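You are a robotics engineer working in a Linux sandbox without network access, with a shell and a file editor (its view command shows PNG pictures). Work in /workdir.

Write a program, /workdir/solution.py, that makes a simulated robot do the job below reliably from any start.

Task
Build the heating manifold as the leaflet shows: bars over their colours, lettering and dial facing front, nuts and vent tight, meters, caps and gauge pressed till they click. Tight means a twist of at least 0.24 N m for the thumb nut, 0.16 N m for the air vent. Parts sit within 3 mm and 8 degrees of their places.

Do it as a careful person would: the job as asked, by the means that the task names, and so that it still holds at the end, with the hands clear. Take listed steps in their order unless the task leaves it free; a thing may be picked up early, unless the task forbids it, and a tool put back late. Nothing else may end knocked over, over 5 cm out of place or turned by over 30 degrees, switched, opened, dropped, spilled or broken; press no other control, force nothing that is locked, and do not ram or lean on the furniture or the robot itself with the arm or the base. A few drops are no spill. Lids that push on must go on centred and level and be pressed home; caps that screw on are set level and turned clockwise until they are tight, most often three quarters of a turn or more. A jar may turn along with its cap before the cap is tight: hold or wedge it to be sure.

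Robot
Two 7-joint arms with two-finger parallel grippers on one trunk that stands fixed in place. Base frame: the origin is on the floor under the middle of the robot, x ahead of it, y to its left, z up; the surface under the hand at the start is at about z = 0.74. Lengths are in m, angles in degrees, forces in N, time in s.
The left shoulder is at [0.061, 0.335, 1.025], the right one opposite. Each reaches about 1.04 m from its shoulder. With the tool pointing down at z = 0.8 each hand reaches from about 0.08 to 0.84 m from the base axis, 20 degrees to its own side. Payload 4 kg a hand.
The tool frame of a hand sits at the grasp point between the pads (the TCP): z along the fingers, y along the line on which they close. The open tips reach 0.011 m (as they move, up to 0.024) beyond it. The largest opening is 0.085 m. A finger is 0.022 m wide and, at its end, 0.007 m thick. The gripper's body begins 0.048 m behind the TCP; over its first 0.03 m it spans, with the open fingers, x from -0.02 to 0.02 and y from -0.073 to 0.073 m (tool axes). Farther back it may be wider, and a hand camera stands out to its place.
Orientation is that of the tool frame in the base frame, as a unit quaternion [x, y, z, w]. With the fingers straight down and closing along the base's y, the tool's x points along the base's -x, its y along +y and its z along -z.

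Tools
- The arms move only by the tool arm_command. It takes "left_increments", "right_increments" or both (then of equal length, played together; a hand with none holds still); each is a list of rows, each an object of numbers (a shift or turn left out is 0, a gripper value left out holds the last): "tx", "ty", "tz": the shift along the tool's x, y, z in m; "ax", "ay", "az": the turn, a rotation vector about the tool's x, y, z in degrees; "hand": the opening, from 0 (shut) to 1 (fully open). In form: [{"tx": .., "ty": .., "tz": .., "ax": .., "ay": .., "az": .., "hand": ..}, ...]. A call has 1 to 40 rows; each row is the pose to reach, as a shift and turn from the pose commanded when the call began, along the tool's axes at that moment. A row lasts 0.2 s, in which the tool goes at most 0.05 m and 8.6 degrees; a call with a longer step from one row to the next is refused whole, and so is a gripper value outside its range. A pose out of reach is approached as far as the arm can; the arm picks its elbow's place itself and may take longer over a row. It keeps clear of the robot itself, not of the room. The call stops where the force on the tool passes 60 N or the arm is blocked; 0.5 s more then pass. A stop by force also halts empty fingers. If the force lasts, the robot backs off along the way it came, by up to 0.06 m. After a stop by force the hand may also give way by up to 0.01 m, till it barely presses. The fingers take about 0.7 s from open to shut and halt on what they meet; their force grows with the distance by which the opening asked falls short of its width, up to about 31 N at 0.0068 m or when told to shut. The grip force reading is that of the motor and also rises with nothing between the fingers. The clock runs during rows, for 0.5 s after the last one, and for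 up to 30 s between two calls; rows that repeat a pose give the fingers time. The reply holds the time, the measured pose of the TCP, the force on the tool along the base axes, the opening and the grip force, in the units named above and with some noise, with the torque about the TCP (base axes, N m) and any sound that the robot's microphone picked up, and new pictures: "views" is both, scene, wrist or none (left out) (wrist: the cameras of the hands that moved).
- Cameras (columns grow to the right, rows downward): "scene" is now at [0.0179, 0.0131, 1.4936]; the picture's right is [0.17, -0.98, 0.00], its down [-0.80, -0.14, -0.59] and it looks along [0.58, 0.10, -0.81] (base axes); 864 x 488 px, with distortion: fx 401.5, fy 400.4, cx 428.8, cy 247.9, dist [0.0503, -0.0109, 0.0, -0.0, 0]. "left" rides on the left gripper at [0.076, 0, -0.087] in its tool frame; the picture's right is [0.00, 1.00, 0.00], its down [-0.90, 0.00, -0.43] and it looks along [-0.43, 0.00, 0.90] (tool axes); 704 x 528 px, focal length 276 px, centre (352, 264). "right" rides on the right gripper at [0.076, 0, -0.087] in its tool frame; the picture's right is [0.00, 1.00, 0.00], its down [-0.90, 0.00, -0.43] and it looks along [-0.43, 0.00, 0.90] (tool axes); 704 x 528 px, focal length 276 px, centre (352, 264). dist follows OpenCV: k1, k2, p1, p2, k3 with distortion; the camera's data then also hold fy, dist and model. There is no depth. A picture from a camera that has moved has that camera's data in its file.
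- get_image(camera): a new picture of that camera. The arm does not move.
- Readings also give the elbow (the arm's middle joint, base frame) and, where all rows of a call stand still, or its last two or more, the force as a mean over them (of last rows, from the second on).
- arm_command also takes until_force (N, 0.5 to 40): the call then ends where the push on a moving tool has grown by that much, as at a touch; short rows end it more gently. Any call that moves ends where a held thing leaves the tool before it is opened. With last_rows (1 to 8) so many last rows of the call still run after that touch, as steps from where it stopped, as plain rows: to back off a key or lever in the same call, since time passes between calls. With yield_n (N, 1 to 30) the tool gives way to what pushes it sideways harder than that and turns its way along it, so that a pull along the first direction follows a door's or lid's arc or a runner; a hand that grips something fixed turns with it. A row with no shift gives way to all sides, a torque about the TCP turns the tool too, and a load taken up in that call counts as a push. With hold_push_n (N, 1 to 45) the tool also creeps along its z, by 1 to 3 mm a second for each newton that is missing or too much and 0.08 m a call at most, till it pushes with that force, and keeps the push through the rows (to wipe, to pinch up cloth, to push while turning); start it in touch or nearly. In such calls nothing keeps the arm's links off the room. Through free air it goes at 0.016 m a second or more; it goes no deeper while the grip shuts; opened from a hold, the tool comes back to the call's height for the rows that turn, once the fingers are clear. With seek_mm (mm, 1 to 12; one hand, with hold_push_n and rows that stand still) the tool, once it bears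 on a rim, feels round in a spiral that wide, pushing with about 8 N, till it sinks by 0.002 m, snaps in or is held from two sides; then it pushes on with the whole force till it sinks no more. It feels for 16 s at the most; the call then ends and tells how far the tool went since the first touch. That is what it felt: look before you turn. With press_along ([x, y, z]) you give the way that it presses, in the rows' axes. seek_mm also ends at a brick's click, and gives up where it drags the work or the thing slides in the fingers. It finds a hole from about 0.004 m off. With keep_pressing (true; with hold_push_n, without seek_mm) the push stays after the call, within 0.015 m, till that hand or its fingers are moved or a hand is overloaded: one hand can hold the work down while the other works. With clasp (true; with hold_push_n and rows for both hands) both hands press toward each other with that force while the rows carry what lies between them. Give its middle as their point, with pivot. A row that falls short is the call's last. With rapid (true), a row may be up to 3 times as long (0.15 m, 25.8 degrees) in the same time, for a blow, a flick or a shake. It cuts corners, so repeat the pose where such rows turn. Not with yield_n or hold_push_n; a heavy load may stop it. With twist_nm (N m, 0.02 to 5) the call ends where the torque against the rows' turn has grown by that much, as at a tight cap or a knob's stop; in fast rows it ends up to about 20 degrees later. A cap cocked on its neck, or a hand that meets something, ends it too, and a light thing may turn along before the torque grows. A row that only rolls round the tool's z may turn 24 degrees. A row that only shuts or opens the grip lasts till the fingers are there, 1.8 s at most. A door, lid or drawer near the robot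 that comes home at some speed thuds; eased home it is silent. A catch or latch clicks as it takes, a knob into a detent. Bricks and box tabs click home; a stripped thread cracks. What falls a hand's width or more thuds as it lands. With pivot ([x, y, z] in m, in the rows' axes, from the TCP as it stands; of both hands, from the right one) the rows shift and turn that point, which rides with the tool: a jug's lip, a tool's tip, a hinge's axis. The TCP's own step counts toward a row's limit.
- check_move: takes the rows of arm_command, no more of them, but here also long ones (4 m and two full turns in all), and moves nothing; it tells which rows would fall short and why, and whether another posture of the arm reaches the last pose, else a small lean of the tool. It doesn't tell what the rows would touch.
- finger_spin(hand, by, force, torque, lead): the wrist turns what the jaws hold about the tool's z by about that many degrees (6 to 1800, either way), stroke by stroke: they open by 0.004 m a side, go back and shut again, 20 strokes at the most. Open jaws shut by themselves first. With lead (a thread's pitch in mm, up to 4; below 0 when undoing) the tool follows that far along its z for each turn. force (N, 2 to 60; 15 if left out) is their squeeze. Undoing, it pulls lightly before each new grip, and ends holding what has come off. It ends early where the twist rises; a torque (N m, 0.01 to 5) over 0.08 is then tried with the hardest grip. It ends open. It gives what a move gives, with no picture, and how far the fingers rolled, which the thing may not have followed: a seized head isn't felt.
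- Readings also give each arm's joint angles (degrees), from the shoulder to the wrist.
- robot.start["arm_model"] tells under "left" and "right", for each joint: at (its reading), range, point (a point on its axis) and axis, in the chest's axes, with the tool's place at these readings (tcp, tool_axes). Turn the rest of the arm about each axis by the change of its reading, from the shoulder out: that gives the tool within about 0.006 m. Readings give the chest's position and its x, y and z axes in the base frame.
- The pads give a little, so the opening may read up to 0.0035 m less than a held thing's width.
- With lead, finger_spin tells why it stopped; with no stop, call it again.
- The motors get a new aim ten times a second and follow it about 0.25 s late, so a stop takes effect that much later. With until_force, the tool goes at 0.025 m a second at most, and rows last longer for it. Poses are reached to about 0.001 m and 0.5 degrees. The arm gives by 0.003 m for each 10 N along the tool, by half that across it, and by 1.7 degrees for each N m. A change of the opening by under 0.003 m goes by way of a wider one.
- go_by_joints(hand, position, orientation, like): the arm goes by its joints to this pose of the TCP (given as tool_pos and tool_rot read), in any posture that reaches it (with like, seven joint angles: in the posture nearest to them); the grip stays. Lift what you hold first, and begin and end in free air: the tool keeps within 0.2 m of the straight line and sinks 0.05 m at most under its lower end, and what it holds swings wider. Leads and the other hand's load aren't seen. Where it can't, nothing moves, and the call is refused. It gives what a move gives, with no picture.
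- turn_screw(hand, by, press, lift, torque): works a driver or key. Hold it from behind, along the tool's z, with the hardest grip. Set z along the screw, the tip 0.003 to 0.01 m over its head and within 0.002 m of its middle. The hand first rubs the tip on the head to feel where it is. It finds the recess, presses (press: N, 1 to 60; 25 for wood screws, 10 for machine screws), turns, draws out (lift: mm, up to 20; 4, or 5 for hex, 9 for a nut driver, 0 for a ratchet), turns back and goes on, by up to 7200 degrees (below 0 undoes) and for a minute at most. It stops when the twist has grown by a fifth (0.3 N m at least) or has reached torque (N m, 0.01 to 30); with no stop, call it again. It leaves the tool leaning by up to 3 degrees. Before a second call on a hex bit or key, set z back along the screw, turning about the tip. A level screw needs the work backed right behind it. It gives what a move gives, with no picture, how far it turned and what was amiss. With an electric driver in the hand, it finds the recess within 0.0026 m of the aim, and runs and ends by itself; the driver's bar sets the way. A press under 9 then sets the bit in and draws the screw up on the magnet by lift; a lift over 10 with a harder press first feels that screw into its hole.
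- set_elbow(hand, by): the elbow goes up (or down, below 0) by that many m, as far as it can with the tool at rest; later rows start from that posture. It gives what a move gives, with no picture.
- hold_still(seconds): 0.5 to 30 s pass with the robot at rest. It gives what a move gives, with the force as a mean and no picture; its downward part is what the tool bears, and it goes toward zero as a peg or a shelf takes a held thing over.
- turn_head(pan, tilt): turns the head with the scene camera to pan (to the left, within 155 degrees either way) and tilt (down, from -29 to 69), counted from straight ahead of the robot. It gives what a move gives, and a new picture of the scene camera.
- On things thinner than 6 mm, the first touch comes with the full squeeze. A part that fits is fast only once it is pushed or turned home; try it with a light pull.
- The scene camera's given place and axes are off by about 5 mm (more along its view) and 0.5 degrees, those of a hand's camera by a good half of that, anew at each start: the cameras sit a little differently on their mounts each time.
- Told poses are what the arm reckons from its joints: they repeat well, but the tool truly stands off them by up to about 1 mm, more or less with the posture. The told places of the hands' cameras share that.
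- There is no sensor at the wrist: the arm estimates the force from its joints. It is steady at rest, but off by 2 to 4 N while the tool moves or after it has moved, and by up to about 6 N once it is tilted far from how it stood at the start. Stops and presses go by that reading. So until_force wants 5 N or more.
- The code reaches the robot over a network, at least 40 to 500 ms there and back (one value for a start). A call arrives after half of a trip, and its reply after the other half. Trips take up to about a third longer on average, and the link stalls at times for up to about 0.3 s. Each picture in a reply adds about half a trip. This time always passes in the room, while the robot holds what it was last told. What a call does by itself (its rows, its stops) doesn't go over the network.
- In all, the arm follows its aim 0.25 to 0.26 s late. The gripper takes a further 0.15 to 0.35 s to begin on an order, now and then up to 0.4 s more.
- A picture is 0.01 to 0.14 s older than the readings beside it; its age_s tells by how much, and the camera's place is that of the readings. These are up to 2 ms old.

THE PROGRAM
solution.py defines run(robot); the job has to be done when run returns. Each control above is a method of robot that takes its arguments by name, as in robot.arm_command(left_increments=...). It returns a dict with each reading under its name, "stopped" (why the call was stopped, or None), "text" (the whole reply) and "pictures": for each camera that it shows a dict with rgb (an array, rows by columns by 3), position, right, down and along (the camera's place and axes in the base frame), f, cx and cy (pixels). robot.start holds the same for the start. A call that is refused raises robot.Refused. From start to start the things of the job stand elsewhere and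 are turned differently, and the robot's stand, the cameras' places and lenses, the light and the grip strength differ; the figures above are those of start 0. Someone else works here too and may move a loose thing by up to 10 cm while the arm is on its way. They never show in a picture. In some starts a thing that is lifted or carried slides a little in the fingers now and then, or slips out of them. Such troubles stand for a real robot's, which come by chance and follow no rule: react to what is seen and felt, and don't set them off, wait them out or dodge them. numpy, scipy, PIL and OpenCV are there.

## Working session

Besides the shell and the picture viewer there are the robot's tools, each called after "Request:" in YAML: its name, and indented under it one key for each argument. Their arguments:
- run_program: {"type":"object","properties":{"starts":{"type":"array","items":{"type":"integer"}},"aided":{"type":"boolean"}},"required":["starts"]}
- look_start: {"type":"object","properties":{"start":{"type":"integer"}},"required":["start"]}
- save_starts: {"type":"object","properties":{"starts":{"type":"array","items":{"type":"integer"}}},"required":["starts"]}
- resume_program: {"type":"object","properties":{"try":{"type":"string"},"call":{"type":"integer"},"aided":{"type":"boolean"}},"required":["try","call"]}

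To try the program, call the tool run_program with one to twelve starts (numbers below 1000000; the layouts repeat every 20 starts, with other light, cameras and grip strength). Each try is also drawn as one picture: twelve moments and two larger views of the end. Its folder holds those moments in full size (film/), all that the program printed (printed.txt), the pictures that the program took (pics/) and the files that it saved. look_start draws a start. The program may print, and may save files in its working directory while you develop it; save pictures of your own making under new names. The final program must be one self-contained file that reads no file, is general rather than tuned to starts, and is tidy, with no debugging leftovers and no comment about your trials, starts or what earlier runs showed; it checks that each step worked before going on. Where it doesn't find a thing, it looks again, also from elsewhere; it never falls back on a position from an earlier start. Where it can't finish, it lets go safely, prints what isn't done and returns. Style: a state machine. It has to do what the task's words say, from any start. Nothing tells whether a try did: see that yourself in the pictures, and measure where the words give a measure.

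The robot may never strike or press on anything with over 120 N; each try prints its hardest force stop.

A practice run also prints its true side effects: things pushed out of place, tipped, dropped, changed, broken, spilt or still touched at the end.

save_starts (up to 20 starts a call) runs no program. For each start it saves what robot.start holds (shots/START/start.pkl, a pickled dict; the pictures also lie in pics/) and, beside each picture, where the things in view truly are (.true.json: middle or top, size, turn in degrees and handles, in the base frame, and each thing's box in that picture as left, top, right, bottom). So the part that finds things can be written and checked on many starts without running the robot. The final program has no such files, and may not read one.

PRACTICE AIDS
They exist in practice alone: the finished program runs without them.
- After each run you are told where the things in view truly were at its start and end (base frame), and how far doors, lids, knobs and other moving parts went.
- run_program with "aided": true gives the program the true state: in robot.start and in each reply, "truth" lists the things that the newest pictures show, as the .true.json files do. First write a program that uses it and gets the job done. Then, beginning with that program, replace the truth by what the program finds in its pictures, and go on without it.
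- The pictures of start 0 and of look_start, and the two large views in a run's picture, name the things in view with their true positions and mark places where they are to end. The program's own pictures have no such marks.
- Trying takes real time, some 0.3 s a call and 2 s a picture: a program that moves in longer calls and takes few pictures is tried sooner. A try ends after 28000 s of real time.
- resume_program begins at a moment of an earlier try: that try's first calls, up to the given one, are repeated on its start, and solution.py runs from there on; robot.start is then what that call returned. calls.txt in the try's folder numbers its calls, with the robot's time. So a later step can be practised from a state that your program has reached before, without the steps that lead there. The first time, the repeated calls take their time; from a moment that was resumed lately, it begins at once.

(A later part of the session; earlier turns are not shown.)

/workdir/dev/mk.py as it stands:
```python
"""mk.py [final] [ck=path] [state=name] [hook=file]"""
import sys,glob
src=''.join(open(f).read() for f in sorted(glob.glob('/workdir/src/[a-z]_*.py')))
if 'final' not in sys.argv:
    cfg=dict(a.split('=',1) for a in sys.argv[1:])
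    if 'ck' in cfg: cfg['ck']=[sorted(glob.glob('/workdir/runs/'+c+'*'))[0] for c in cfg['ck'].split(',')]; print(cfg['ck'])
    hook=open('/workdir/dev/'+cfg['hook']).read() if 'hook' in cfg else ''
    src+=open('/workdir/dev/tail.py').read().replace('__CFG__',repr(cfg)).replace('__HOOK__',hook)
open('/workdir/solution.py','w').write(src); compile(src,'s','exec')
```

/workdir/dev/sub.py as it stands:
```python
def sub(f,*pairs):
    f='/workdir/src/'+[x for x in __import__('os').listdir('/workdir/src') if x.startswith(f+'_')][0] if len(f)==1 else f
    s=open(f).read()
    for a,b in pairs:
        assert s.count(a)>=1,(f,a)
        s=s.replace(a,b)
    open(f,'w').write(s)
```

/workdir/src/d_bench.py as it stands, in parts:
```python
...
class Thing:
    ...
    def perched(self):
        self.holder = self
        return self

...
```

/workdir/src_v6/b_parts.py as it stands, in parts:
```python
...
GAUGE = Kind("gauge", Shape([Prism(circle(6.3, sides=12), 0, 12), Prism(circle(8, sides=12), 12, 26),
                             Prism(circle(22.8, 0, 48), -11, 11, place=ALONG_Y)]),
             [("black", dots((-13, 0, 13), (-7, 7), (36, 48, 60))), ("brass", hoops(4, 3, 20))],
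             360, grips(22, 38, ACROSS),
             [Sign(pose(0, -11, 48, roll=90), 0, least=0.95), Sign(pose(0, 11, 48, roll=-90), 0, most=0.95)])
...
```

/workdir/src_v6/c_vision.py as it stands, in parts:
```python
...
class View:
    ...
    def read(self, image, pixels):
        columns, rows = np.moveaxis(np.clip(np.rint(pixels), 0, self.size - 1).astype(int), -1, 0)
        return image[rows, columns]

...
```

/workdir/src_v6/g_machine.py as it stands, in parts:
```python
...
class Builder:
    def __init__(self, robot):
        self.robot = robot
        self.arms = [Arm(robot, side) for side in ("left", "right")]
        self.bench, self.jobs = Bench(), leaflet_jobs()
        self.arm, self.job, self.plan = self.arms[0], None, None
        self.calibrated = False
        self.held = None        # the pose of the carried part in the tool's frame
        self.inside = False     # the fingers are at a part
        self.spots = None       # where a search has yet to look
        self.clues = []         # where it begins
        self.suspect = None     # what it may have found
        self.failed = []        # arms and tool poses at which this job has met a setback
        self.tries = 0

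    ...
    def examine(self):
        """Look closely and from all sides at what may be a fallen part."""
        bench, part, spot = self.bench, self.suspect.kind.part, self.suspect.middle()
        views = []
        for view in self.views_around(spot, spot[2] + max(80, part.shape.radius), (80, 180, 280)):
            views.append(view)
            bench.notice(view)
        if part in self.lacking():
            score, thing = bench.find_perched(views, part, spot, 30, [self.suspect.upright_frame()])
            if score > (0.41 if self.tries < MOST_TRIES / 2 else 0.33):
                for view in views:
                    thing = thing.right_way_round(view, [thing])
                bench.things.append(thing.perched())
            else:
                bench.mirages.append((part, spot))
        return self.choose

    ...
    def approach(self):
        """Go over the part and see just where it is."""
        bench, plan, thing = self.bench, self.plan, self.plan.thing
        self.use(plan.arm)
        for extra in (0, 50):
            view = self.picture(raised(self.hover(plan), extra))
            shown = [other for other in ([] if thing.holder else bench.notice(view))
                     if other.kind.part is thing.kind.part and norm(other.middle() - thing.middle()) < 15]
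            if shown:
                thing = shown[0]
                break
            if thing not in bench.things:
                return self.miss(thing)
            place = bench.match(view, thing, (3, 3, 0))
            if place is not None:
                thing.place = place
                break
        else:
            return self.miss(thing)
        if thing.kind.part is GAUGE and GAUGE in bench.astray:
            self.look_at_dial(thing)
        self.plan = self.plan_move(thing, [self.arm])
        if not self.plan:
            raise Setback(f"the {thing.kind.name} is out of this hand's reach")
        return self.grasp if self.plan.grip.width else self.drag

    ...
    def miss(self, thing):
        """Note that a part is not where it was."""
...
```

View /tmp/a.png

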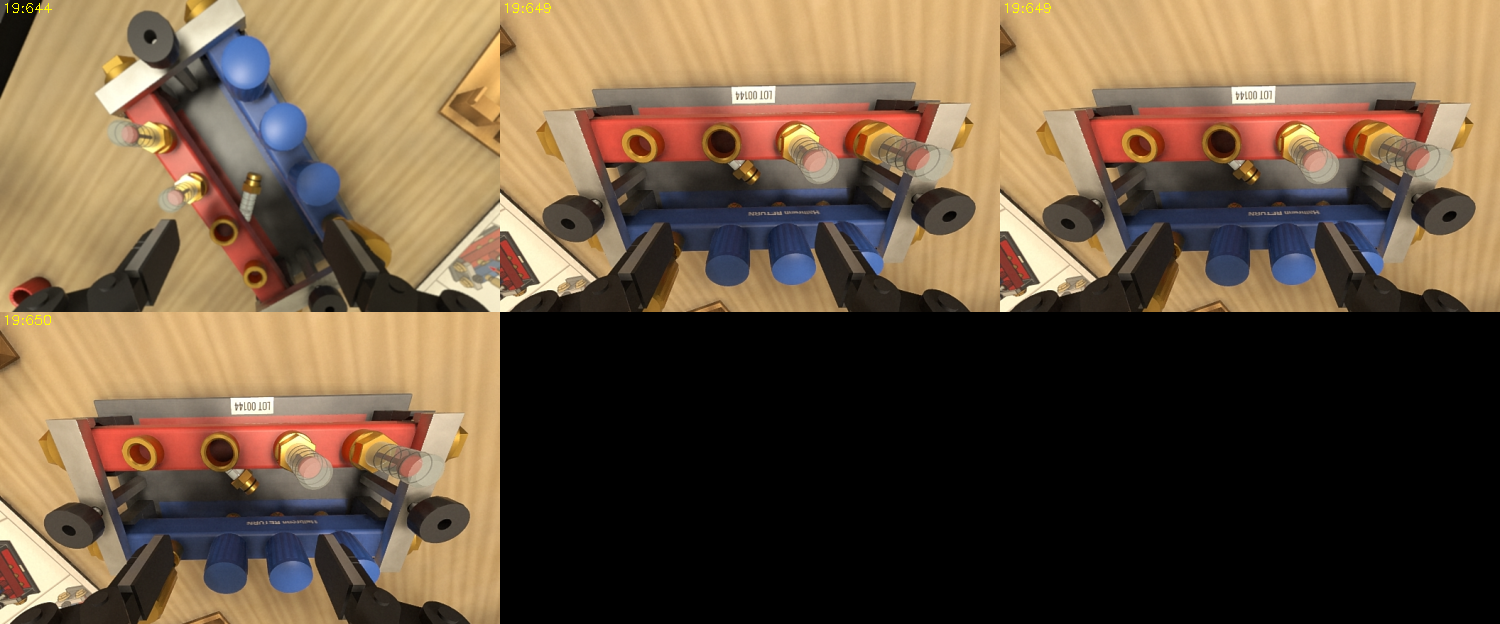

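```bash
cd /workdir; cat > /tmp/p1.py <<'EOF'
exec(open('/workdir/dev/sub.py').read())
sub('g',
("""        self.suspect = None     # what it may have found
""","""        self.suspect = None     # what it may have found
        self.sighted = None     # a fallen part that has just been seen well from several sides
"""),
("""                bench.things.append(thing.perched())
""","""                bench.things.append(thing.perched())
                self.sighted = thing if score > 0.55 else None
"""),
("""        else:
            return self.miss(thing)
        if thing.kind.part is GAUGE""","""        else:
            if thing is not self.sighted:       # that one may merely be hidden from here
                return self.miss(thing)
        self.sighted = None
        if thing.kind.part is GAUGE"""))
EOF
python3 /tmp/p1.py; diff src src_v6; ls runs/036_start19/ck | awk -F_ '$1>=630 && $1<=645';  ls runs/036_start17/ck | awk -F_ '$1>=220 && $1<=240'; cat > dev/h_s.py <<'EOF'
Builder.sighted = None
EOF
python3 dev/mk.py ck=036_start19/ck/0637_examine until=one hook=h_s.py
```

```text
diff src/g_machine.py src_v6/g_machine.py
21d20
<         self.sighted = None     # a fallen part that has just been seen well from several sides
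125d123
<                 self.sighted = thing if score > 0.55 else None
182,184c180
<             if thing is not self.sighted:       # that one may merely be hidden from here
<                 return self.miss(thing)
<         self.sighted = None
---
>             return self.miss(thing)
0630_recover.pk
0633_choose.pk
0633_search.pk
0637_examine.pk
0644_approach.pk
0644_choose.pk
0226_examine.pk
0237_approach.pk
0237_choose.pk
['/workdir/runs/036_start19/ck/0637_examine.pk']
```

Request:
resume_program:
  try: "036_start19"
  call: 637

```text
start 19: the program ran to its end; ended at 1517 s after 77 calls; force stops 0; side effects: none; picture: runs/037_start19/film.png
truly, at the start (base frame, m): manifold bracket middle [0.496, -0.115, 0.789], turned -23.0 degrees; red manifold bar middle [0.735, 0.218, 0.78], turned -87.0 degrees; blue manifold bar middle [0.663, 0.214, 0.78], turned -87.0 degrees; clamp strap middle [0.407, 0.173, 0.748], turned -175.0 degrees; clamp strap middle [0.54, 0.129, 0.748], turned 11.0 degrees; red lock collar middle [0.337, -0.423, 0.752], turned 175.0 degrees; valve insert middle [0.702, -0.125, 0.755], turned 83.0 degrees; red lock collar middle [0.578, -0.643, 0.752], turned -3.0 degrees; valve insert middle [0.837, -0.357, 0.755], turned 148.0 degrees; red lock collar middle [0.451, -0.404, 0.752], turned -114.0 degrees; valve insert middle [0.831, -0.407, 0.755], turned -112.0 degrees; thumb nut middle [0.523, 0.253, 0.749], turned -114.0 degrees; thumb nut middle [0.588, 0.346, 0.749], turned -88.0 degrees; flow meter middle [0.731, -0.338, 0.775], turned -92.0 degrees; blue valve cap middle [0.528, -0.306, 0.759], turned -89.0 degrees; flow meter middle [0.728, -0.398, 0.775], turned -92.0 degrees
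truly, at the end (base frame, m): manifold bracket middle [0.496, -0.115, 0.789], turned -23.0 degrees; red manifold bar middle [0.477, -0.156, 0.794], turned -23.0 degrees; blue manifold bar middle [0.514, -0.073, 0.794], turned -23.0 degrees; clamp strap middle [0.38, -0.066, 0.814], turned 156.0 degrees; clamp strap middle [0.61, -0.162, 0.814], turned -23.0 degrees; red lock collar middle [0.337, -0.423, 0.752], turned 175.0 degrees; red lock collar middle [0.578, -0.643, 0.752], turned -3.0 degrees; red lock collar middle [0.451, -0.404, 0.752], turned -114.0 degrees; thumb nut middle [0.38, -0.067, 0.838], turned -153.0 degrees; thumb nut middle [0.611, -0.163, 0.838], turned -115.0 degrees; flow meter middle [0.405, -0.126, 0.844], turned -83.0 degrees; blue valve cap middle [0.442, -0.043, 0.831], turned -81.0 degrees; flow meter middle [0.451, -0.145, 0.844], turned -82.0 degrees; blue valve cap middle [0.488, -0.062, 0.832], turned 17.0 degrees; flow meter middle [0.498, -0.164, 0.844], turned 148.0 degrees; blue valve cap middle [0.535, -0.082, 0.831], turned -80.0 degrees
```

```bash
cd /workdir; cat runs/037_start19/printed.txt | head; python3 dev/mk.py final; cp -r src src_v7; awk 'length>120' solution.py | wc -l; python3 -m pyflakes solution.py 2>&1 | head; wc -l solution.py; grep -n "open(\|pickle\|truth\|HOOK\|LOG\|start [0-9]" solution.py | head; head -40 solution.py
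```

```text
0
python3.13: No module named pyflakes
2130 solution.py
"""Builds the heating manifold of the leaflet, one part after the other.

The head camera finds the bracket and the leaflet; the hand cameras are set true on the bracket and then find every
part by its colours and edges. The state machine at the end of the file (Builder) fetches each part, seats it, presses
or tightens it and checks it. A part that has slipped or been moved is looked for again, and righted if it has fallen.
"""
import contextlib
import copy
import itertools
from dataclasses import dataclass, field, replace
from functools import lru_cache

import cv2
import numpy as np
from scipy.spatial.transform import Rotation

# ----------------------------------------------------------------------------
# Poses. Lengths are in mm and angles in degrees; a pose is a 4 x 4 matrix.
# ----------------------------------------------------------------------------

inv = np.linalg.inv
norm = np.linalg.norm


def pose(x=0.0, y=0.0, z=0.0, yaw=0.0, pitch=0.0, roll=0.0):
    a, b, c = np.radians([yaw, pitch, roll])
    ca, sa, cb, sb, cc, sc = np.cos(a), np.sin(a), np.cos(b), np.sin(b), np.cos(c), np.sin(c)
    return np.array([[ca * cb, ca * sb * sc - sa * cc, ca * sb * cc + sa * sc, x],
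                     [sa * cb, sa * sb * sc + ca * cc, sa * sb * cc - ca * sc, y],
                     [-sb, cb * sc, cb * cc, z],
                     [0.0, 0.0, 0.0, 1.0]])


def frame(matrix, position):
    result = np.eye(4)
    result[:3, :3] = matrix
    result[:3, 3] = position
    return result
```

Request:
run_program:
  starts: [424,425,426,427,428,429,430,431,432,433,434,435]

```text
start 424: the program ran to its end; ended at 1296 s after 486 calls; force stops 0; side effects: none; picture: runs/038_start424/film.png
truly, at the start (base frame, m): manifold bracket middle [0.492, -0.035, 0.789], turned 88.0 degrees; red manifold bar middle [0.746, 0.295, 0.78], turned -90.0 degrees; blue manifold bar middle [0.674, 0.295, 0.78], turned -90.0 degrees; clamp strap middle [0.44, 0.17, 0.748], turned -86.0 degrees; clamp strap middle [0.59, 0.199, 0.748], turned -26.0 degrees; red lock collar middle [0.374, -0.373, 0.752], turned -91.0 degrees; valve insert middle [0.824, -0.366, 0.755], turned 40.0 degrees; red lock collar middle [0.724, -0.064, 0.752], turned -176.0 degrees; valve insert middle [0.665, -0.059, 0.755], turned -53.0 degrees; red lock collar middle [0.462, -0.394, 0.752], turned 138.0 degrees; valve insert middle [0.757, -0.16, 0.755], turned 35.0 degrees; thumb nut middle [0.429, 0.307, 0.749], turned -126.0 degrees; thumb nut middle [0.59, 0.317, 0.749], turned -146.0 degrees; flow meter middle [0.729, -0.289, 0.775], turned -90.0 degrees; blue valve cap middle [0.502, -0.287, 0.759], turned -99.0 degrees; flow meter middle [0.729, -0.349, 0.775], turned -90.0 degrees
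truly, at the end (base frame, m): manifold bracket middle [0.492, -0.035, 0.789], turned 88.0 degrees; red manifold bar middle [0.537, -0.036, 0.794], turned 89.0 degrees; blue manifold bar middle [0.447, -0.032, 0.794], turned 88.0 degrees; clamp strap middle [0.489, -0.159, 0.814], turned 87.0 degrees; clamp strap middle [0.494, 0.09, 0.814], turned -93.0 degrees; red lock collar middle [0.538, -0.013, 0.824], turned -32.0 degrees; red lock collar middle [0.535, -0.114, 0.824], turned -133.0 degrees; red lock collar middle [0.537, -0.063, 0.824], turned -149.0 degrees; thumb nut middle [0.488, -0.159, 0.831], turned 129.0 degrees; thumb nut middle [0.495, 0.09, 0.831], turned 123.0 degrees; flow meter middle [0.535, -0.114, 0.844], turned -92.0 degrees; blue valve cap middle [0.445, -0.11, 0.831], turned -41.0 degrees; flow meter middle [0.536, -0.064, 0.844], turned -30.0 degrees; blue valve cap middle [0.446, -0.06, 0.831], turned -19.0 degrees; flow meter middle [0.537, -0.014, 0.844], turned 28.0 degrees; blue valve cap middle [0.448, -0.01, 0.831], turned 76.0 degrees
The manifold is built.

start 425: the program ran to its end; ended at 1156 s after 471 calls; force stops 0; side effects: none; picture: runs/038_start425/film.png
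truly, at the start (base frame, m): manifold bracket middle [0.572, 0.041, 0.789], turned -88.0 degrees; red manifold bar middle [0.733, 0.396, 0.78], turned -94.0 degrees; blue manifold bar middle [0.661, 0.401, 0.78], turned -94.0 degrees; clamp strap middle [0.404, 0.081, 0.748], turned -136.0 degrees; clamp strap middle [0.49, 0.283, 0.748], turned -4.0 degrees; red lock collar middle [0.554, -0.425, 0.752], turned 115.0 degrees; valve insert middle [0.492, -0.278, 0.755], turned 47.0 degrees; red lock collar middle [0.737, 0.025, 0.752], turned -145.0 degrees; valve insert middle [0.806, -0.271, 0.755], turned -172.0 degrees; red lock collar middle [0.674, -0.48, 0.752], turned 35.0 degrees; valve insert middle [0.714, 0.138, 0.755], turned -103.0 degrees; thumb nut middle [0.472, 0.396, 0.749], turned -120.0 degrees; thumb nut middle [0.538, 0.489, 0.749], turned -69.0 degrees; flow meter middle [0.732, -0.175, 0.775], turned -90.0 degrees; blue valve cap middle [0.511, -0.201, 0.759], turned 54.0 degrees; flow meter middle [0.732, -0.235, 0.775], turned -90.0 degrees
truly, at the end (base frame, m): manifold bracket middle [0.572, 0.041, 0.789], turned -88.0 degrees; red manifold bar middle [0.528, 0.039, 0.794], turned -88.0 degrees; blue manifold bar middle [0.617, 0.042, 0.794], turned -88.0 degrees; clamp strap middle [0.577, -0.085, 0.814], turned -88.0 degrees; clamp strap middle [0.569, 0.165, 0.814], turned 92.0 degrees; red lock collar middle [0.527, 0.067, 0.824], turned -166.0 degrees; red lock collar middle [0.525, 0.116, 0.824], turned -171.0 degrees; red lock collar middle [0.529, 0.017, 0.824], turned 112.0 degrees; thumb nut middle [0.568, 0.166, 0.831], turned 161.0 degrees; thumb nut middle [0.577, -0.084, 0.831], turned -174.0 degrees; flow meter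 middle [0.525, 0.117, 0.844], turned -87.0 degrees; blue valve cap middle [0.615, 0.119, 0.831], turned 42.0 degrees; flow meter middle [0.527, 0.067, 0.844], turned -26.0 degrees; blue valve cap middle [0.616, 0.069, 0.831], turned -113.0 degrees; flow meter middle [0.528, 0.017, 0.844], turned -88.0 degrees; blue valve cap middle [0.618, 0.02, 0.831], turned -33.0 degrees
cap 2: the cap is not where it was
cap 2: the cap is not where it was
The manifold is built.

start 426: the program ran to its end; ended at 1180 s after 462 calls; force stops 0; side effects: none; picture: runs/038_start426/film.png
truly, at the start (base frame, m): manifold bracket middle [0.577, 0.062, 0.789], turned -92.0 degrees; red manifold bar middle [0.748, 0.447, 0.78], turned -80.0 degrees; blue manifold bar middle [0.677, 0.435, 0.78], turned -80.0 degrees; clamp strap middle [0.367, 0.219, 0.748], turned -107.0 degrees; clamp strap middle [0.498, 0.311, 0.748], turned -33.0 degrees; red lock collar middle [0.445, 0.101, 0.752], turned 98.0 degrees; valve insert middle [0.717, -0.471, 0.755], turned -37.0 degrees; red lock collar middle [0.435, -0.008, 0.752], turned 13.0 degrees; valve insert middle [0.722, -0.012, 0.755], turned -62.0 degrees; red lock collar middle [0.325, -0.123, 0.752], turned -119.0 degrees; valve insert middle [0.343, -0.007, 0.755], turned -4.0 degrees; thumb nut middle [0.391, 0.366, 0.749], turned -129.0 degrees; thumb nut middle [0.572, 0.411, 0.749], turned -116.0 degrees; flow meter middle [0.747, -0.204, 0.775], turned -94.0 degrees; blue valve cap middle [0.522, -0.153, 0.759], turned -58.0 degrees; flow meter middle [0.743, -0.264, 0.775], turned -94.0 degrees
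truly, at the end (base frame, m): manifold bracket middle [0.577, 0.062, 0.789], turned -92.0 degrees; red manifold bar middle [0.532, 0.064, 0.794], turned -92.0 degrees; blue manifold bar middle [0.622, 0.06, 0.794], turned -92.0 degrees; clamp strap middle [0.573, -0.062, 0.814], turned -92.0 degrees; clamp strap middle [0.583, 0.187, 0.814], turned -92.0 degrees; red lock collar middle [0.536, 0.142, 0.824], turned 96.0 degrees; red lock collar middle [0.533, 0.093, 0.824], turned -5.0 degrees; red lock collar middle [0.531, 0.041, 0.824], turned -107.0 degrees; thumb nut middle [0.572, -0.063, 0.831], turned -173.0 degrees; thumb nut middle [0.582, 0.187, 0.831], turned 170.0 degrees; flow meter middle [0.535, 0.142, 0.844], turned -31.0 degrees; blue valve cap middle [0.625, 0.138, 0.831], turned -76.0 degrees; flow meter middle [0.533, 0.092, 0.844], turned -31.0 degrees; blue valve cap middle [0.623, 0.088, 0.831], turned -50.0 degrees; flow meter middle [0.531, 0.042, 0.844], turned -92.0 degrees; blue valve cap middle [0.621, 0.039, 0.831], turned -16.0 degrees
The manifold is built.

start 427: the program ran to its end; ended at 1212 s after 475 calls; force stops 0; side effects: none; picture: runs/038_start427/film.png
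truly, at the start (base frame, m): manifold bracket middle [0.45, 0.115, 0.789], turned -102.0 degrees; red manifold bar middle [0.782, 0.339, 0.78], turned -90.0 degrees; blue manifold bar middle [0.71, 0.339, 0.78], turned -90.0 degrees; clamp strap middle [0.52, 0.333, 0.748], turned 101.0 degrees; clamp strap middle [0.687, 0.131, 0.748], turned 76.0 degrees; red lock collar middle [0.62, -0.085, 0.752], turned -176.0 degrees; valve insert middle [0.878, -0.343, 0.755], turned 45.0 degrees; red lock collar middle [0.608, -0.002, 0.752], turned -104.0 degrees; valve insert middle [0.701, -0.027, 0.755], turned -151.0 degrees; red lock collar middle [0.604, -0.265, 0.752], turned -104.0 degrees; valve insert middle [0.557, -0.221, 0.755], turned 83.0 degrees; thumb nut middle [0.534, 0.489, 0.749], turned -65.0 degrees; thumb nut middle [0.597, 0.479, 0.749], turned -85.0 degrees; flow meter middle [0.782, -0.175, 0.775], turned -90.0 degrees; blue valve cap middle [0.591, -0.155, 0.759], turned -65.0 degrees; flow meter middle [0.782, -0.235, 0.775], turned -90.0 degrees
truly, at the end (base frame, m): manifold bracket middle [0.45, 0.115, 0.789], turned -102.0 degrees; red manifold bar middle [0.405, 0.124, 0.794], turned -102.0 degrees; blue manifold bar middle [0.494, 0.105, 0.794], turned -102.0 degrees; clamp strap middle [0.477, 0.237, 0.814], turned 78.0 degrees; clamp strap middle [0.424, -0.008, 0.814], turned 78.0 degrees; red lock collar middle [0.411, 0.151, 0.824], turned 141.0 degrees; red lock collar middle [0.422, 0.2, 0.824], turned -146.0 degrees; red lock collar middle [0.401, 0.102, 0.824], turned -56.0 degrees; thumb nut middle [0.476, 0.237, 0.831], turned -144.0 degrees; thumb nut middle [0.423, -0.008, 0.831], turned 163.0 degrees; flow meter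 middle [0.422, 0.2, 0.844], turned -42.0 degrees; blue valve cap middle [0.5, 0.132, 0.831], turned -31.0 degrees; flow meter middle [0.411, 0.151, 0.844], turned -42.0 degrees; blue valve cap middle [0.511, 0.181, 0.831], turned -114.0 degrees; flow meter middle [0.401, 0.102, 0.844], turned 19.0 degrees; blue valve cap middle [0.489, 0.083, 0.831], turned -79.0 degrees
The manifold is built.

start 428: the program ran to its end; ended at 1257 s after 494 calls; force stops 0; side effects: none; picture: runs/038_start428/film.png
truly, at the start (base frame, m): manifold bracket middle [0.48, 0.028, 0.789], turned 39.0 degrees; red manifold bar middle [0.786, 0.275, 0.78], turned -94.0 degrees; blue manifold bar middle [0.714, 0.28, 0.78], turned -94.0 degrees; clamp strap middle [0.454, 0.411, 0.748], turned -168.0 degrees; clamp strap middle [0.554, 0.302, 0.748], turned 100.0 degrees; red lock collar middle [0.507, -0.263, 0.752], turned 152.0 degrees; valve insert middle [0.459, -0.368, 0.755], turned 61.0 degrees; red lock collar middle [0.884, -0.411, 0.752], turned 86.0 degrees; valve insert middle [0.765, 0.019, 0.755], turned 161.0 degrees; red lock collar middle [0.439, -0.304, 0.752], turned 103.0 degrees; valve insert middle [0.682, -0.344, 0.755], turned -31.0 degrees; thumb nut middle [0.566, 0.399, 0.749], turned -96.0 degrees; thumb nut middle [0.618, 0.423, 0.749], turned -107.0 degrees; flow meter middle [0.782, -0.225, 0.775], turned -90.0 degrees; blue valve cap middle [0.637, -0.236, 0.759], turned 19.0 degrees; flow meter middle [0.782, -0.285, 0.775], turned -90.0 degrees
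truly, at the end (base frame, m): manifold bracket middle [0.48, 0.028, 0.789], turned 39.0 degrees; red manifold bar middle [0.508, -0.008, 0.794], turned 39.0 degrees; blue manifold bar middle [0.452, 0.062, 0.794], turned 39.0 degrees; clamp strap middle [0.577, 0.106, 0.814], turned -141.0 degrees; clamp strap middle [0.383, -0.052, 0.814], turned 39.0 degrees; red lock collar middle [0.447, -0.057, 0.824], turned 176.0 degrees; red lock collar middle [0.525, 0.006, 0.824], turned 125.0 degrees; red lock collar middle [0.486, -0.025, 0.824], turned 143.0 degrees; thumb nut middle [0.383, -0.051, 0.831], turned 161.0 degrees; thumb nut middle [0.577, 0.107, 0.831], turned 169.0 degrees; flow meter middle [0.447, -0.057, 0.844], turned -21.0 degrees; blue valve cap middle [0.391, 0.013, 0.831], turned 54.0 degrees; flow meter middle [0.486, -0.026, 0.844], turned -21.0 degrees; blue valve cap middle [0.43, 0.045, 0.831], turned -35.0 degrees; flow meter middle [0.525, 0.006, 0.844], turned -11.0 degrees; blue valve cap middle [0.469, 0.076, 0.831], turned -73.0 degrees
The manifold is built.

start 429: the program ran to its end; ended at 1462 s after 553 calls; force stops 0; side effects: none; picture: runs/038_start429/film.png
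truly, at the start (base frame, m): manifold bracket middle [0.549, 0.049, 0.789], turned 67.0 degrees; red manifold bar middle [0.746, 0.395, 0.78], turned -90.0 degrees; blue manifold bar middle [0.674, 0.395, 0.78], turned -90.0 degrees; clamp strap middle [0.513, 0.555, 0.748], turned -165.0 degrees; clamp strap middle [0.551, 0.315, 0.748], turned -24.0 degrees; red lock collar middle [0.371, -0.285, 0.752], turned 170.0 degrees; valve insert middle [0.715, 0.07, 0.755], turned 141.0 degrees; red lock collar middle [0.83, -0.231, 0.752], turned -81.0 degrees; valve insert middle [0.734, -0.081, 0.755], turned -19.0 degrees; red lock collar middle [0.469, -0.393, 0.752], turned -8.0 degrees; valve insert middle [0.83, -0.282, 0.755], turned 29.0 degrees; thumb nut middle [0.433, 0.456, 0.749], turned -77.0 degrees; thumb nut middle [0.455, 0.352, 0.749], turned -103.0 degrees; flow meter middle [0.733, -0.201, 0.775], turned -96.0 degrees; blue valve cap middle [0.505, -0.172, 0.759], turned -57.0 degrees; flow meter middle [0.726, -0.261, 0.775], turned -96.0 degrees
truly, at the end (base frame, m): manifold bracket middle [0.549, 0.049, 0.789], turned 67.0 degrees; red manifold bar middle [0.59, 0.031, 0.794], turned 67.0 degrees; blue manifold bar middle [0.507, 0.066, 0.794], turned 67.0 degrees; clamp strap middle [0.597, 0.164, 0.814], turned 67.0 degrees; clamp strap middle [0.501, -0.065, 0.814], turned -113.0 degrees; red lock collar middle [0.56, -0.041, 0.824], turned -141.0 degrees; red lock collar middle [0.579, 0.005, 0.824], turned -45.0 degrees; red lock collar middle [0.598, 0.051, 0.824], turned 44.0 degrees; thumb nut middle [0.597, 0.165, 0.831], turned -174.0 degrees; thumb nut middle [0.5, -0.066, 0.831], turned 166.0 degrees; flow meter middle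 [0.559, -0.041, 0.844], turned -53.0 degrees; blue valve cap middle [0.477, -0.006, 0.831], turned -36.0 degrees; flow meter middle [0.579, 0.005, 0.844], turned -46.0 degrees; blue valve cap middle [0.496, 0.04, 0.831], turned -45.0 degrees; flow meter middle [0.598, 0.051, 0.844], turned -113.0 degrees; blue valve cap middle [0.516, 0.086, 0.831], turned -69.0 degrees
The manifold is built.

start 430: the program ran to its end; ended at 1152 s after 459 calls; force stops 0; side effects: none; picture: runs/038_start430/film.png
truly, at the start (base frame, m): manifold bracket middle [0.63, -0.044, 0.789], turned -88.0 degrees; red manifold bar middle [0.791, 0.29, 0.78], turned -90.0 degrees; blue manifold bar middle [0.719, 0.29, 0.78], turned -90.0 degrees; clamp strap middle [0.47, 0.111, 0.748], turned 14.0 degrees; clamp strap middle [0.763, -0.006, 0.748], turned 12.0 degrees; red lock collar middle [0.541, -0.465, 0.752], turned 113.0 degrees; valve insert middle [0.458, -0.092, 0.755], turned -64.0 degrees; red lock collar middle [0.444, -0.376, 0.752], turned 71.0 degrees; valve insert middle [0.791, -0.115, 0.755], turned -129.0 degrees; red lock collar middle [0.659, -0.555, 0.752], turned 89.0 degrees; valve insert middle [0.831, -0.399, 0.755], turned -131.0 degrees; thumb nut middle [0.625, 0.231, 0.749], turned -12.0 degrees; thumb nut middle [0.654, 0.348, 0.749], turned -59.0 degrees; flow meter middle [0.76, -0.279, 0.775], turned -90.0 degrees; blue valve cap middle [0.63, -0.275, 0.759], turned -66.0 degrees; flow meter middle [0.76, -0.339, 0.775], turned -90.0 degrees
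truly, at the end (base frame, m): manifold bracket middle [0.63, -0.044, 0.789], turned -88.0 degrees; red manifold bar middle [0.586, -0.046, 0.794], turned -88.0 degrees; blue manifold bar middle [0.675, -0.043, 0.794], turned -88.0 degrees; clamp strap middle [0.627, 0.081, 0.814], turned 92.0 degrees; clamp strap middle [0.635, -0.169, 0.814], turned 92.0 degrees; red lock collar middle [0.585, -0.017, 0.824], turned -169.0 degrees; valve insert middle [0.674, -0.015, 0.828], turned -88.0 degrees; red lock collar middle [0.582, 0.032, 0.824], turned 133.0 degrees; valve insert middle [0.673, 0.035, 0.828], turned -88.0 degrees; red lock collar middle [0.587, -0.068, 0.824], turned 167.0 degrees; thumb nut middle [0.626, 0.081, 0.831], turned -82.0 degrees; thumb nut middle [0.634, -0.169, 0.831], turned -157.0 degrees; flow meter middle [0.583, 0.032, 0.844], turned -88.0 degrees; blue valve cap middle [0.673, 0.035, 0.831], turned -20.0 degrees; flow meter middle [0.585, -0.018, 0.844], turned -28.0 degrees; blue valve cap middle [0.674, -0.015, 0.831], turned -40.0 degrees
The manifold is built.

start 431: the program ran to its end; ended at 1146 s after 461 calls; force stops 0; side effects: none; picture: runs/038_start431/film.png
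truly, at the start (base frame, m): manifold bracket middle [0.572, 0.059, 0.789], turned -91.0 degrees; red manifold bar middle [0.754, 0.448, 0.78], turned -85.0 degrees; blue manifold bar middle [0.682, 0.442, 0.78], turned -85.0 degrees; clamp strap middle [0.459, 0.382, 0.748], turned 114.0 degrees; clamp strap middle [0.725, 0.028, 0.748], turned -150.0 degrees; red lock collar middle [0.485, -0.189, 0.752], turned 147.0 degrees; valve insert middle [0.781, -0.344, 0.755], turned -153.0 degrees; red lock collar middle [0.789, -0.23, 0.752], turned 111.0 degrees; valve insert middle [0.414, 0.057, 0.755], turned -18.0 degrees; red lock collar middle [0.403, -0.323, 0.752], turned -82.0 degrees; valve insert middle [0.497, -0.264, 0.755], turned -108.0 degrees; thumb nut middle [0.462, 0.462, 0.749], turned -52.0 degrees; thumb nut middle [0.567, 0.456, 0.749], turned -170.0 degrees; flow meter middle [0.723, -0.166, 0.775], turned -92.0 degrees; blue valve cap middle [0.585, -0.131, 0.759], turned -89.0 degrees; flow meter middle [0.721, -0.226, 0.775], turned -92.0 degrees
truly, at the end (base frame, m): manifold bracket middle [0.572, 0.059, 0.789], turned -91.0 degrees; red manifold bar middle [0.528, 0.06, 0.794], turned -91.0 degrees; blue manifold bar middle [0.617, 0.057, 0.794], turned -91.0 degrees; clamp strap middle [0.571, -0.066, 0.814], turned 89.0 degrees; clamp strap middle [0.574, 0.184, 0.814], turned -91.0 degrees; red lock collar middle [0.529, 0.139, 0.824], turned -169.0 degrees; valve insert middle [0.617, 0.036, 0.828], turned -151.0 degrees; red lock collar middle [0.528, 0.088, 0.824], turned 171.0 degrees; red lock collar middle [0.528, 0.038, 0.824], turned -23.0 degrees; valve insert middle [0.618, 0.085, 0.828], turned -31.0 degrees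; thumb nut middle [0.571, -0.066, 0.831], turned -161.0 degrees; thumb nut middle [0.574, 0.184, 0.831], turned 95.0 degrees; flow meter middle [0.529, 0.138, 0.844], turned -90.0 degrees; blue valve cap middle [0.618, 0.135, 0.831], turned -60.0 degrees; flow meter middle [0.528, 0.088, 0.844], turned -31.0 degrees; blue valve cap middle [0.618, 0.085, 0.831], turned -55.0 degrees
The manifold is built.

start 432: the program ran to its end; ended at 1240 s after 520 calls; force stops 0; side effects: none; picture: runs/038_start432/film.png
truly, at the start (base frame, m): manifold bracket middle [0.586, -0.035, 0.789], turned 96.0 degrees; red manifold bar middle [0.798, 0.319, 0.78], turned -90.0 degrees; blue manifold bar middle [0.726, 0.319, 0.78], turned -90.0 degrees; clamp strap middle [0.536, 0.161, 0.748], turned 82.0 degrees; clamp strap middle [0.493, 0.268, 0.748], turned 107.0 degrees; red lock collar middle [0.742, -0.543, 0.752], turned 0.0 degrees; valve insert middle [0.454, -0.419, 0.755], turned 8.0 degrees; red lock collar middle [0.515, -0.478, 0.752], turned -126.0 degrees; valve insert middle [0.838, -0.34, 0.755], turned 11.0 degrees; red lock collar middle [0.807, -0.503, 0.752], turned 109.0 degrees; valve insert middle [0.428, -0.288, 0.755], turned 73.0 degrees; thumb nut middle [0.556, 0.377, 0.749], turned -125.0 degrees; thumb nut middle [0.661, 0.271, 0.749], turned 55.0 degrees; flow meter middle [0.758, -0.247, 0.775], turned -88.0 degrees; blue valve cap middle [0.557, -0.289, 0.759], turned 9.0 degrees; flow meter middle [0.76, -0.307, 0.775], turned -88.0 degrees
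truly, at the end (base frame, m): manifold bracket middle [0.586, -0.035, 0.789], turned 96.0 degrees; red manifold bar middle [0.63, -0.031, 0.794], turned 96.0 degrees; blue manifold bar middle [0.541, -0.039, 0.794], turned 96.0 degrees; clamp strap middle [0.599, -0.16, 0.814], turned -85.0 degrees; clamp strap middle [0.574, 0.089, 0.814], turned 96.0 degrees; red lock collar middle [0.628, -0.009, 0.824], turned 81.0 degrees; red lock collar middle [0.638, -0.109, 0.824], turned -45.0 degrees; red lock collar middle [0.633, -0.059, 0.824], turned -154.0 degrees; thumb nut middle [0.573, 0.089, 0.831], turned 174.0 degrees; thumb nut middle [0.598, -0.16, 0.831], turned -22.0 degrees; flow meter middle [0.638, -0.109, 0.844], turned -83.0 degrees; blue valve cap middle [0.549, -0.117, 0.831], turned 79.0 degrees; flow meter middle [0.633, -0.059, 0.844], turned -24.0 degrees; blue valve cap middle [0.544, -0.067, 0.831], turned -13.0 degrees; flow meter middle [0.628, -0.009, 0.844], turned 34.0 degrees; blue valve cap middle [0.539, -0.017, 0.831], turned 21.0 degrees
red bar: stopped in row 3 (left hand): the held thing left the tool; the commanded pose is now the measured one
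The manifold is built.

start 433: the program ran to its end; ended at 1334 s after 472 calls; force stops 0; side effects: none; picture: runs/038_start433/film.png
truly, at the start (base frame, m): manifold bracket middle [0.609, 0.008, 0.789], turned -88.0 degrees; red manifold bar middle [0.789, 0.362, 0.78], turned -87.0 degrees; blue manifold bar middle [0.717, 0.358, 0.78], turned -87.0 degrees; clamp strap middle [0.494, 0.275, 0.748], turned -48.0 degrees; clamp strap middle [0.742, 0.045, 0.748], turned 0.0 degrees; red lock collar middle [0.752, -0.064, 0.752], turned 69.0 degrees; valve insert middle [0.547, -0.241, 0.755], turned -33.0 degrees; red lock collar middle [0.746, -0.494, 0.752], turned 6.0 degrees; valve insert middle [0.743, -0.117, 0.755], turned -161.0 degrees; red lock collar middle [0.687, -0.519, 0.752], turned 150.0 degrees; valve insert middle [0.462, -0.32, 0.755], turned 10.0 degrees; thumb nut middle [0.636, 0.347, 0.749], turned -105.0 degrees; thumb nut middle [0.645, 0.417, 0.749], turned 85.0 degrees; flow meter middle [0.78, -0.225, 0.775], turned -92.0 degrees; blue valve cap middle [0.525, -0.188, 0.759], turned -87.0 degrees; flow meter middle [0.778, -0.285, 0.775], turned -92.0 degrees
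truly, at the end (base frame, m): manifold bracket middle [0.609, 0.008, 0.789], turned -88.0 degrees; red manifold bar middle [0.564, 0.006, 0.794], turned -88.0 degrees; blue manifold bar middle [0.654, 0.009, 0.794], turned -87.0 degrees; clamp strap middle [0.614, -0.117, 0.814], turned -88.0 degrees; clamp strap middle [0.603, 0.133, 0.814], turned 92.0 degrees; red lock collar middle [0.56, 0.084, 0.824], turned 123.0 degrees; valve insert middle [0.653, 0.037, 0.828], turned -27.0 degrees; red lock collar middle [0.563, 0.034, 0.824], turned 83.0 degrees; red lock collar middle [0.565, -0.016, 0.824], turned -132.0 degrees; valve insert middle [0.655, -0.013, 0.828], turned 32.0 degrees; thumb nut middle [0.604, 0.133, 0.831], turned 171.0 degrees; thumb nut middle [0.614, -0.117, 0.831], turned -27.0 degrees; flow meter middle [0.56, 0.084, 0.844], turned -27.0 degrees; blue valve cap middle [0.651, 0.087, 0.831], turned -70.0 degrees; flow meter middle [0.563, 0.034, 0.844], turned -27.0 degrees; blue valve cap middle [0.655, -0.013, 0.831], turned -15.0 degrees
insert 2: stopped in row 1 (right hand): the held thing left the tool; the commanded pose is now the measured one
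The manifold is built.

start 434: the program ran to its end; ended at 1271 s after 506 calls; force stops 0; side effects: none; picture: runs/038_start434/film.png
truly, at the start (base frame, m): manifold bracket middle [0.596, 0.045, 0.789], turned 157.0 degrees; red manifold bar middle [0.732, 0.395, 0.78], turned -88.0 degrees; blue manifold bar middle [0.66, 0.393, 0.78], turned -88.0 degrees; clamp strap middle [0.491, 0.279, 0.748], turned -11.0 degrees; clamp strap middle [0.323, 0.407, 0.748], turned -177.0 degrees; red lock collar middle [0.523, -0.408, 0.752], turned 93.0 degrees; valve insert middle [0.395, -0.329, 0.755], turned -155.0 degrees; red lock collar middle [0.673, -0.444, 0.752], turned -108.0 degrees; valve insert middle [0.814, -0.291, 0.755], turned -74.0 degrees; red lock collar middle [0.685, -0.508, 0.752], turned -130.0 degrees; valve insert middle [0.549, -0.288, 0.755], turned -51.0 degrees; thumb nut middle [0.51, 0.435, 0.749], turned -122.0 degrees; thumb nut middle [0.576, 0.49, 0.749], turned -113.0 degrees; flow meter middle [0.732, -0.175, 0.775], turned -90.0 degrees; blue valve cap middle [0.5, -0.182, 0.759], turned 36.0 degrees; flow meter middle [0.732, -0.235, 0.775], turned -90.0 degrees
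truly, at the end (base frame, m): manifold bracket middle [0.596, 0.045, 0.789], turned 157.0 degrees; red manifold bar middle [0.613, 0.087, 0.794], turned 157.0 degrees; blue manifold bar middle [0.579, 0.004, 0.794], turned 157.0 degrees; clamp strap middle [0.712, -0.003, 0.814], turned -23.0 degrees; clamp strap middle [0.482, 0.093, 0.814], turned -23.0 degrees; red lock collar middle [0.685, 0.058, 0.824], turned 127.0 degrees; red lock collar middle [0.639, 0.077, 0.824], turned -101.0 degrees; red lock collar middle [0.593, 0.096, 0.824], turned -108.0 degrees; thumb nut middle [0.711, -0.003, 0.831], turned 66.0 degrees; thumb nut middle [0.48, 0.093, 0.831], turned 170.0 degrees; flow meter middle [0.685, 0.057, 0.844], turned -82.0 degrees; blue valve cap middle [0.605, -0.007, 0.831], turned 27.0 degrees; flow meter middle [0.639, 0.076, 0.844], turned -83.0 degrees; blue valve cap middle [0.651, -0.026, 0.831], turned 138.0 degrees; flow meter middle [0.593, 0.095, 0.844], turned -143.0 degrees; blue valve cap middle [0.558, 0.012, 0.831], turned -107.0 degrees
thumb nut 1: stopped in row 10 (left hand): the held thing left the tool; the commanded pose is now the measured one
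The manifold is built.

start 435: the program ran to its end; ended at 1322 s after 503 calls; force stops 0; side effects: none; picture: runs/038_start435/film.png
truly, at the start (base frame, m): manifold bracket middle [0.557, 0.049, 0.789], turned -89.0 degrees; red manifold bar middle [0.758, 0.444, 0.78], turned -79.0 degrees; blue manifold bar middle [0.688, 0.43, 0.78], turned -79.0 degrees; clamp strap middle [0.4, 0.054, 0.748], turned 36.0 degrees; clamp strap middle [0.526, 0.539, 0.748], turned -119.0 degrees; red lock collar middle [0.352, -0.222, 0.752], turned -62.0 degrees; valve insert middle [0.822, -0.373, 0.755], turned 29.0 degrees; red lock collar middle [0.441, -0.342, 0.752], turned 154.0 degrees; valve insert middle [0.519, -0.138, 0.755], turned 157.0 degrees; red lock collar middle [0.825, -0.27, 0.752], turned 179.0 degrees; valve insert middle [0.679, -0.074, 0.755], turned -132.0 degrees; thumb nut middle [0.521, 0.368, 0.749], turned -68.0 degrees; thumb nut middle [0.573, 0.445, 0.749], turned -57.0 degrees; flow meter middle [0.732, -0.175, 0.775], turned -90.0 degrees; blue valve cap middle [0.519, -0.194, 0.759], turned -73.0 degrees; flow meter middle [0.732, -0.235, 0.775], turned -90.0 degrees
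truly, at the end (base frame, m): manifold bracket middle [0.557, 0.049, 0.789], turned -89.0 degrees; red manifold bar middle [0.512, 0.047, 0.794], turned -89.0 degrees; blue manifold bar middle [0.602, 0.049, 0.794], turned -89.0 degrees; clamp strap middle [0.554, 0.173, 0.814], turned 91.0 degrees; clamp strap middle [0.558, -0.077, 0.814], turned -89.0 degrees; red lock collar middle [0.51, 0.125, 0.824], turned 0.0 degrees; red lock collar middle [0.511, 0.075, 0.824], turned -144.0 degrees; red lock collar middle [0.513, 0.025, 0.824], turned -119.0 degrees; thumb nut middle [0.554, 0.174, 0.831], turned -149.0 degrees; thumb nut middle [0.559, -0.076, 0.831], turned -178.0 degrees; flow meter middle [0.51, 0.125, 0.844], turned -29.0 degrees; blue valve cap middle [0.6, 0.127, 0.831], turned -84.0 degrees; flow meter middle [0.511, 0.075, 0.844], turned -29.0 degrees; blue valve cap middle [0.601, 0.077, 0.831], turned -44.0 degrees; flow meter middle [0.512, 0.025, 0.844], turned -90.0 degrees; blue valve cap middle [0.602, 0.027, 0.831], turned -24.0 degrees
insert 1: stopped in row 1 (left hand): the held thing left the tool; the commanded pose is now the measured one
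air vent: it does not sit as it should
The manifold is built.
```

```bash
cd /workdir; cp solution.py /tmp/final_038.py; cat dev/ends.py; python3 dev/ends.py 038; ls runs/038_start435 runs/038_start435/film; head -c 1500 runs/038_start435/calls.txt
```

```text
"""ends.py NNN -> /tmp/a.png: the last wrist picture and the scene's middle at the end, for each try"""
import sys,glob,os,cv2,numpy as np
ims=[]
for run in sorted(glob.glob('/workdir/runs/%s_*'%sys.argv[1])):
    f=sorted((f for f in glob.glob(run+'/pics/*.png') if 'scene' not in f),key=lambda f:int(os.path.basename(f).split('_')[0]))[-1]
    a=cv2.resize(cv2.imread(f)[0:400,130:570],(275,250),interpolation=cv2.INTER_AREA)
    s=cv2.imread(sorted(glob.glob(run+'/film/*.png'))[-1]); hsv=cv2.cvtColor(s,cv2.COLOR_BGR2HSV)
    m=(hsv[...,0]>100)&(hsv[...,0]<125)&(hsv[...,1]>140)&(hsv[...,2]>50); m[:165]=0
    y,x=np.nonzero(m); x,y=int(np.median(x)),int(np.median(y))
    b=cv2.resize(s[y-75:y+75,x-68:x+67],(225,250),interpolation=cv2.INTER_CUBIC)
    im=np.hstack([a,b]); cv2.putText(im,run.split('start')[1],(2,14),0,0.5,(0,255,255),2); ims.append(im)
while len(ims)%3: ims.append(ims[0]*0)
cv2.imwrite('/tmp/a.png',np.vstack([np.hstack(ims[i:i+3]) for i in range(0,len(ims),3)]))
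runs/038_start435:
calls.txt
film
film.png
pics
printed.txt
solution.py

runs/038_start435/film:
00_0s.png
01_38s.png
02_88s.png
03_139s.png
04_196s.png
05_317s.png
06_445s.png
07_702s.png
08_823s.png
09_963s.png
10_1190s.png
11_1322s.png
1 3.0 s set_elbow
2 5.7 s arm_command
3 6.8 s set_elbow
4 9.5 s arm_command
5 10.5 s set_elbow
6 12.6 s arm_command
7 13.6 s set_elbow
8 21.3 s go_by_joints
9 23.7 s set_elbow
10 26.4 s arm_command
11 29.1 s arm_command
12 31.2 s arm_command
13 32.5 s turn_head
14 35.8 s arm_command
15 38.3 s arm_command
16 41.5 s arm_command
17 44.4 s arm_command
18 46.3 s arm_command
19 49.3 s arm_command
20 50.2 s arm_command
21 52.9 s arm_command
22 55.4 s arm_command
23 58.0 s arm_command
24 59.4 s arm_command
25 62.7 s arm_command
26 65.0 s arm_command
27 66.3 s arm_command
28 69.0 s arm_command
29 72.2 s arm_command
30 75.0 s arm_command
31 77.0 s arm_command
32 80.0 s arm_command
33 81.8 s set_elbow
34 82.7 s arm_command
35 85.3 s arm_command
36 88.0 s arm_command
37 90.5 s arm_command
38 92.2 s arm_command
39 104.9 s arm_command
40 108.0 s arm_command
41 109.7 s arm_command
42 110.8 s arm_command
43 113.4 s arm_command
44 115.2 s arm_command
45 116.7 s arm_command
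46 121.7 s arm_command
47 123.5 s arm_command
48 126.6 s arm_command
49 128.3 s arm_command
50 130.3 s arm_command
51 131.7 s arm_command
52 133.1 s arm_command
53 137.1 s arm_command
54 138.8 s arm_command
55 139.9 s arm_command
56 142.4 s arm_command
57 143.9 s arm_command
58 145.4 s arm_command
59 149.1 s arm_command
60 150.8 s arm_command
61 153.9 s arm_command
62 155.2 s arm_command
63 157.1 s arm_command
64 158.4 s arm_command
65 159.8 s arm_command
66 162.9 s arm_command
67 165.2 s arm_command
68 166.3 s arm_command
```

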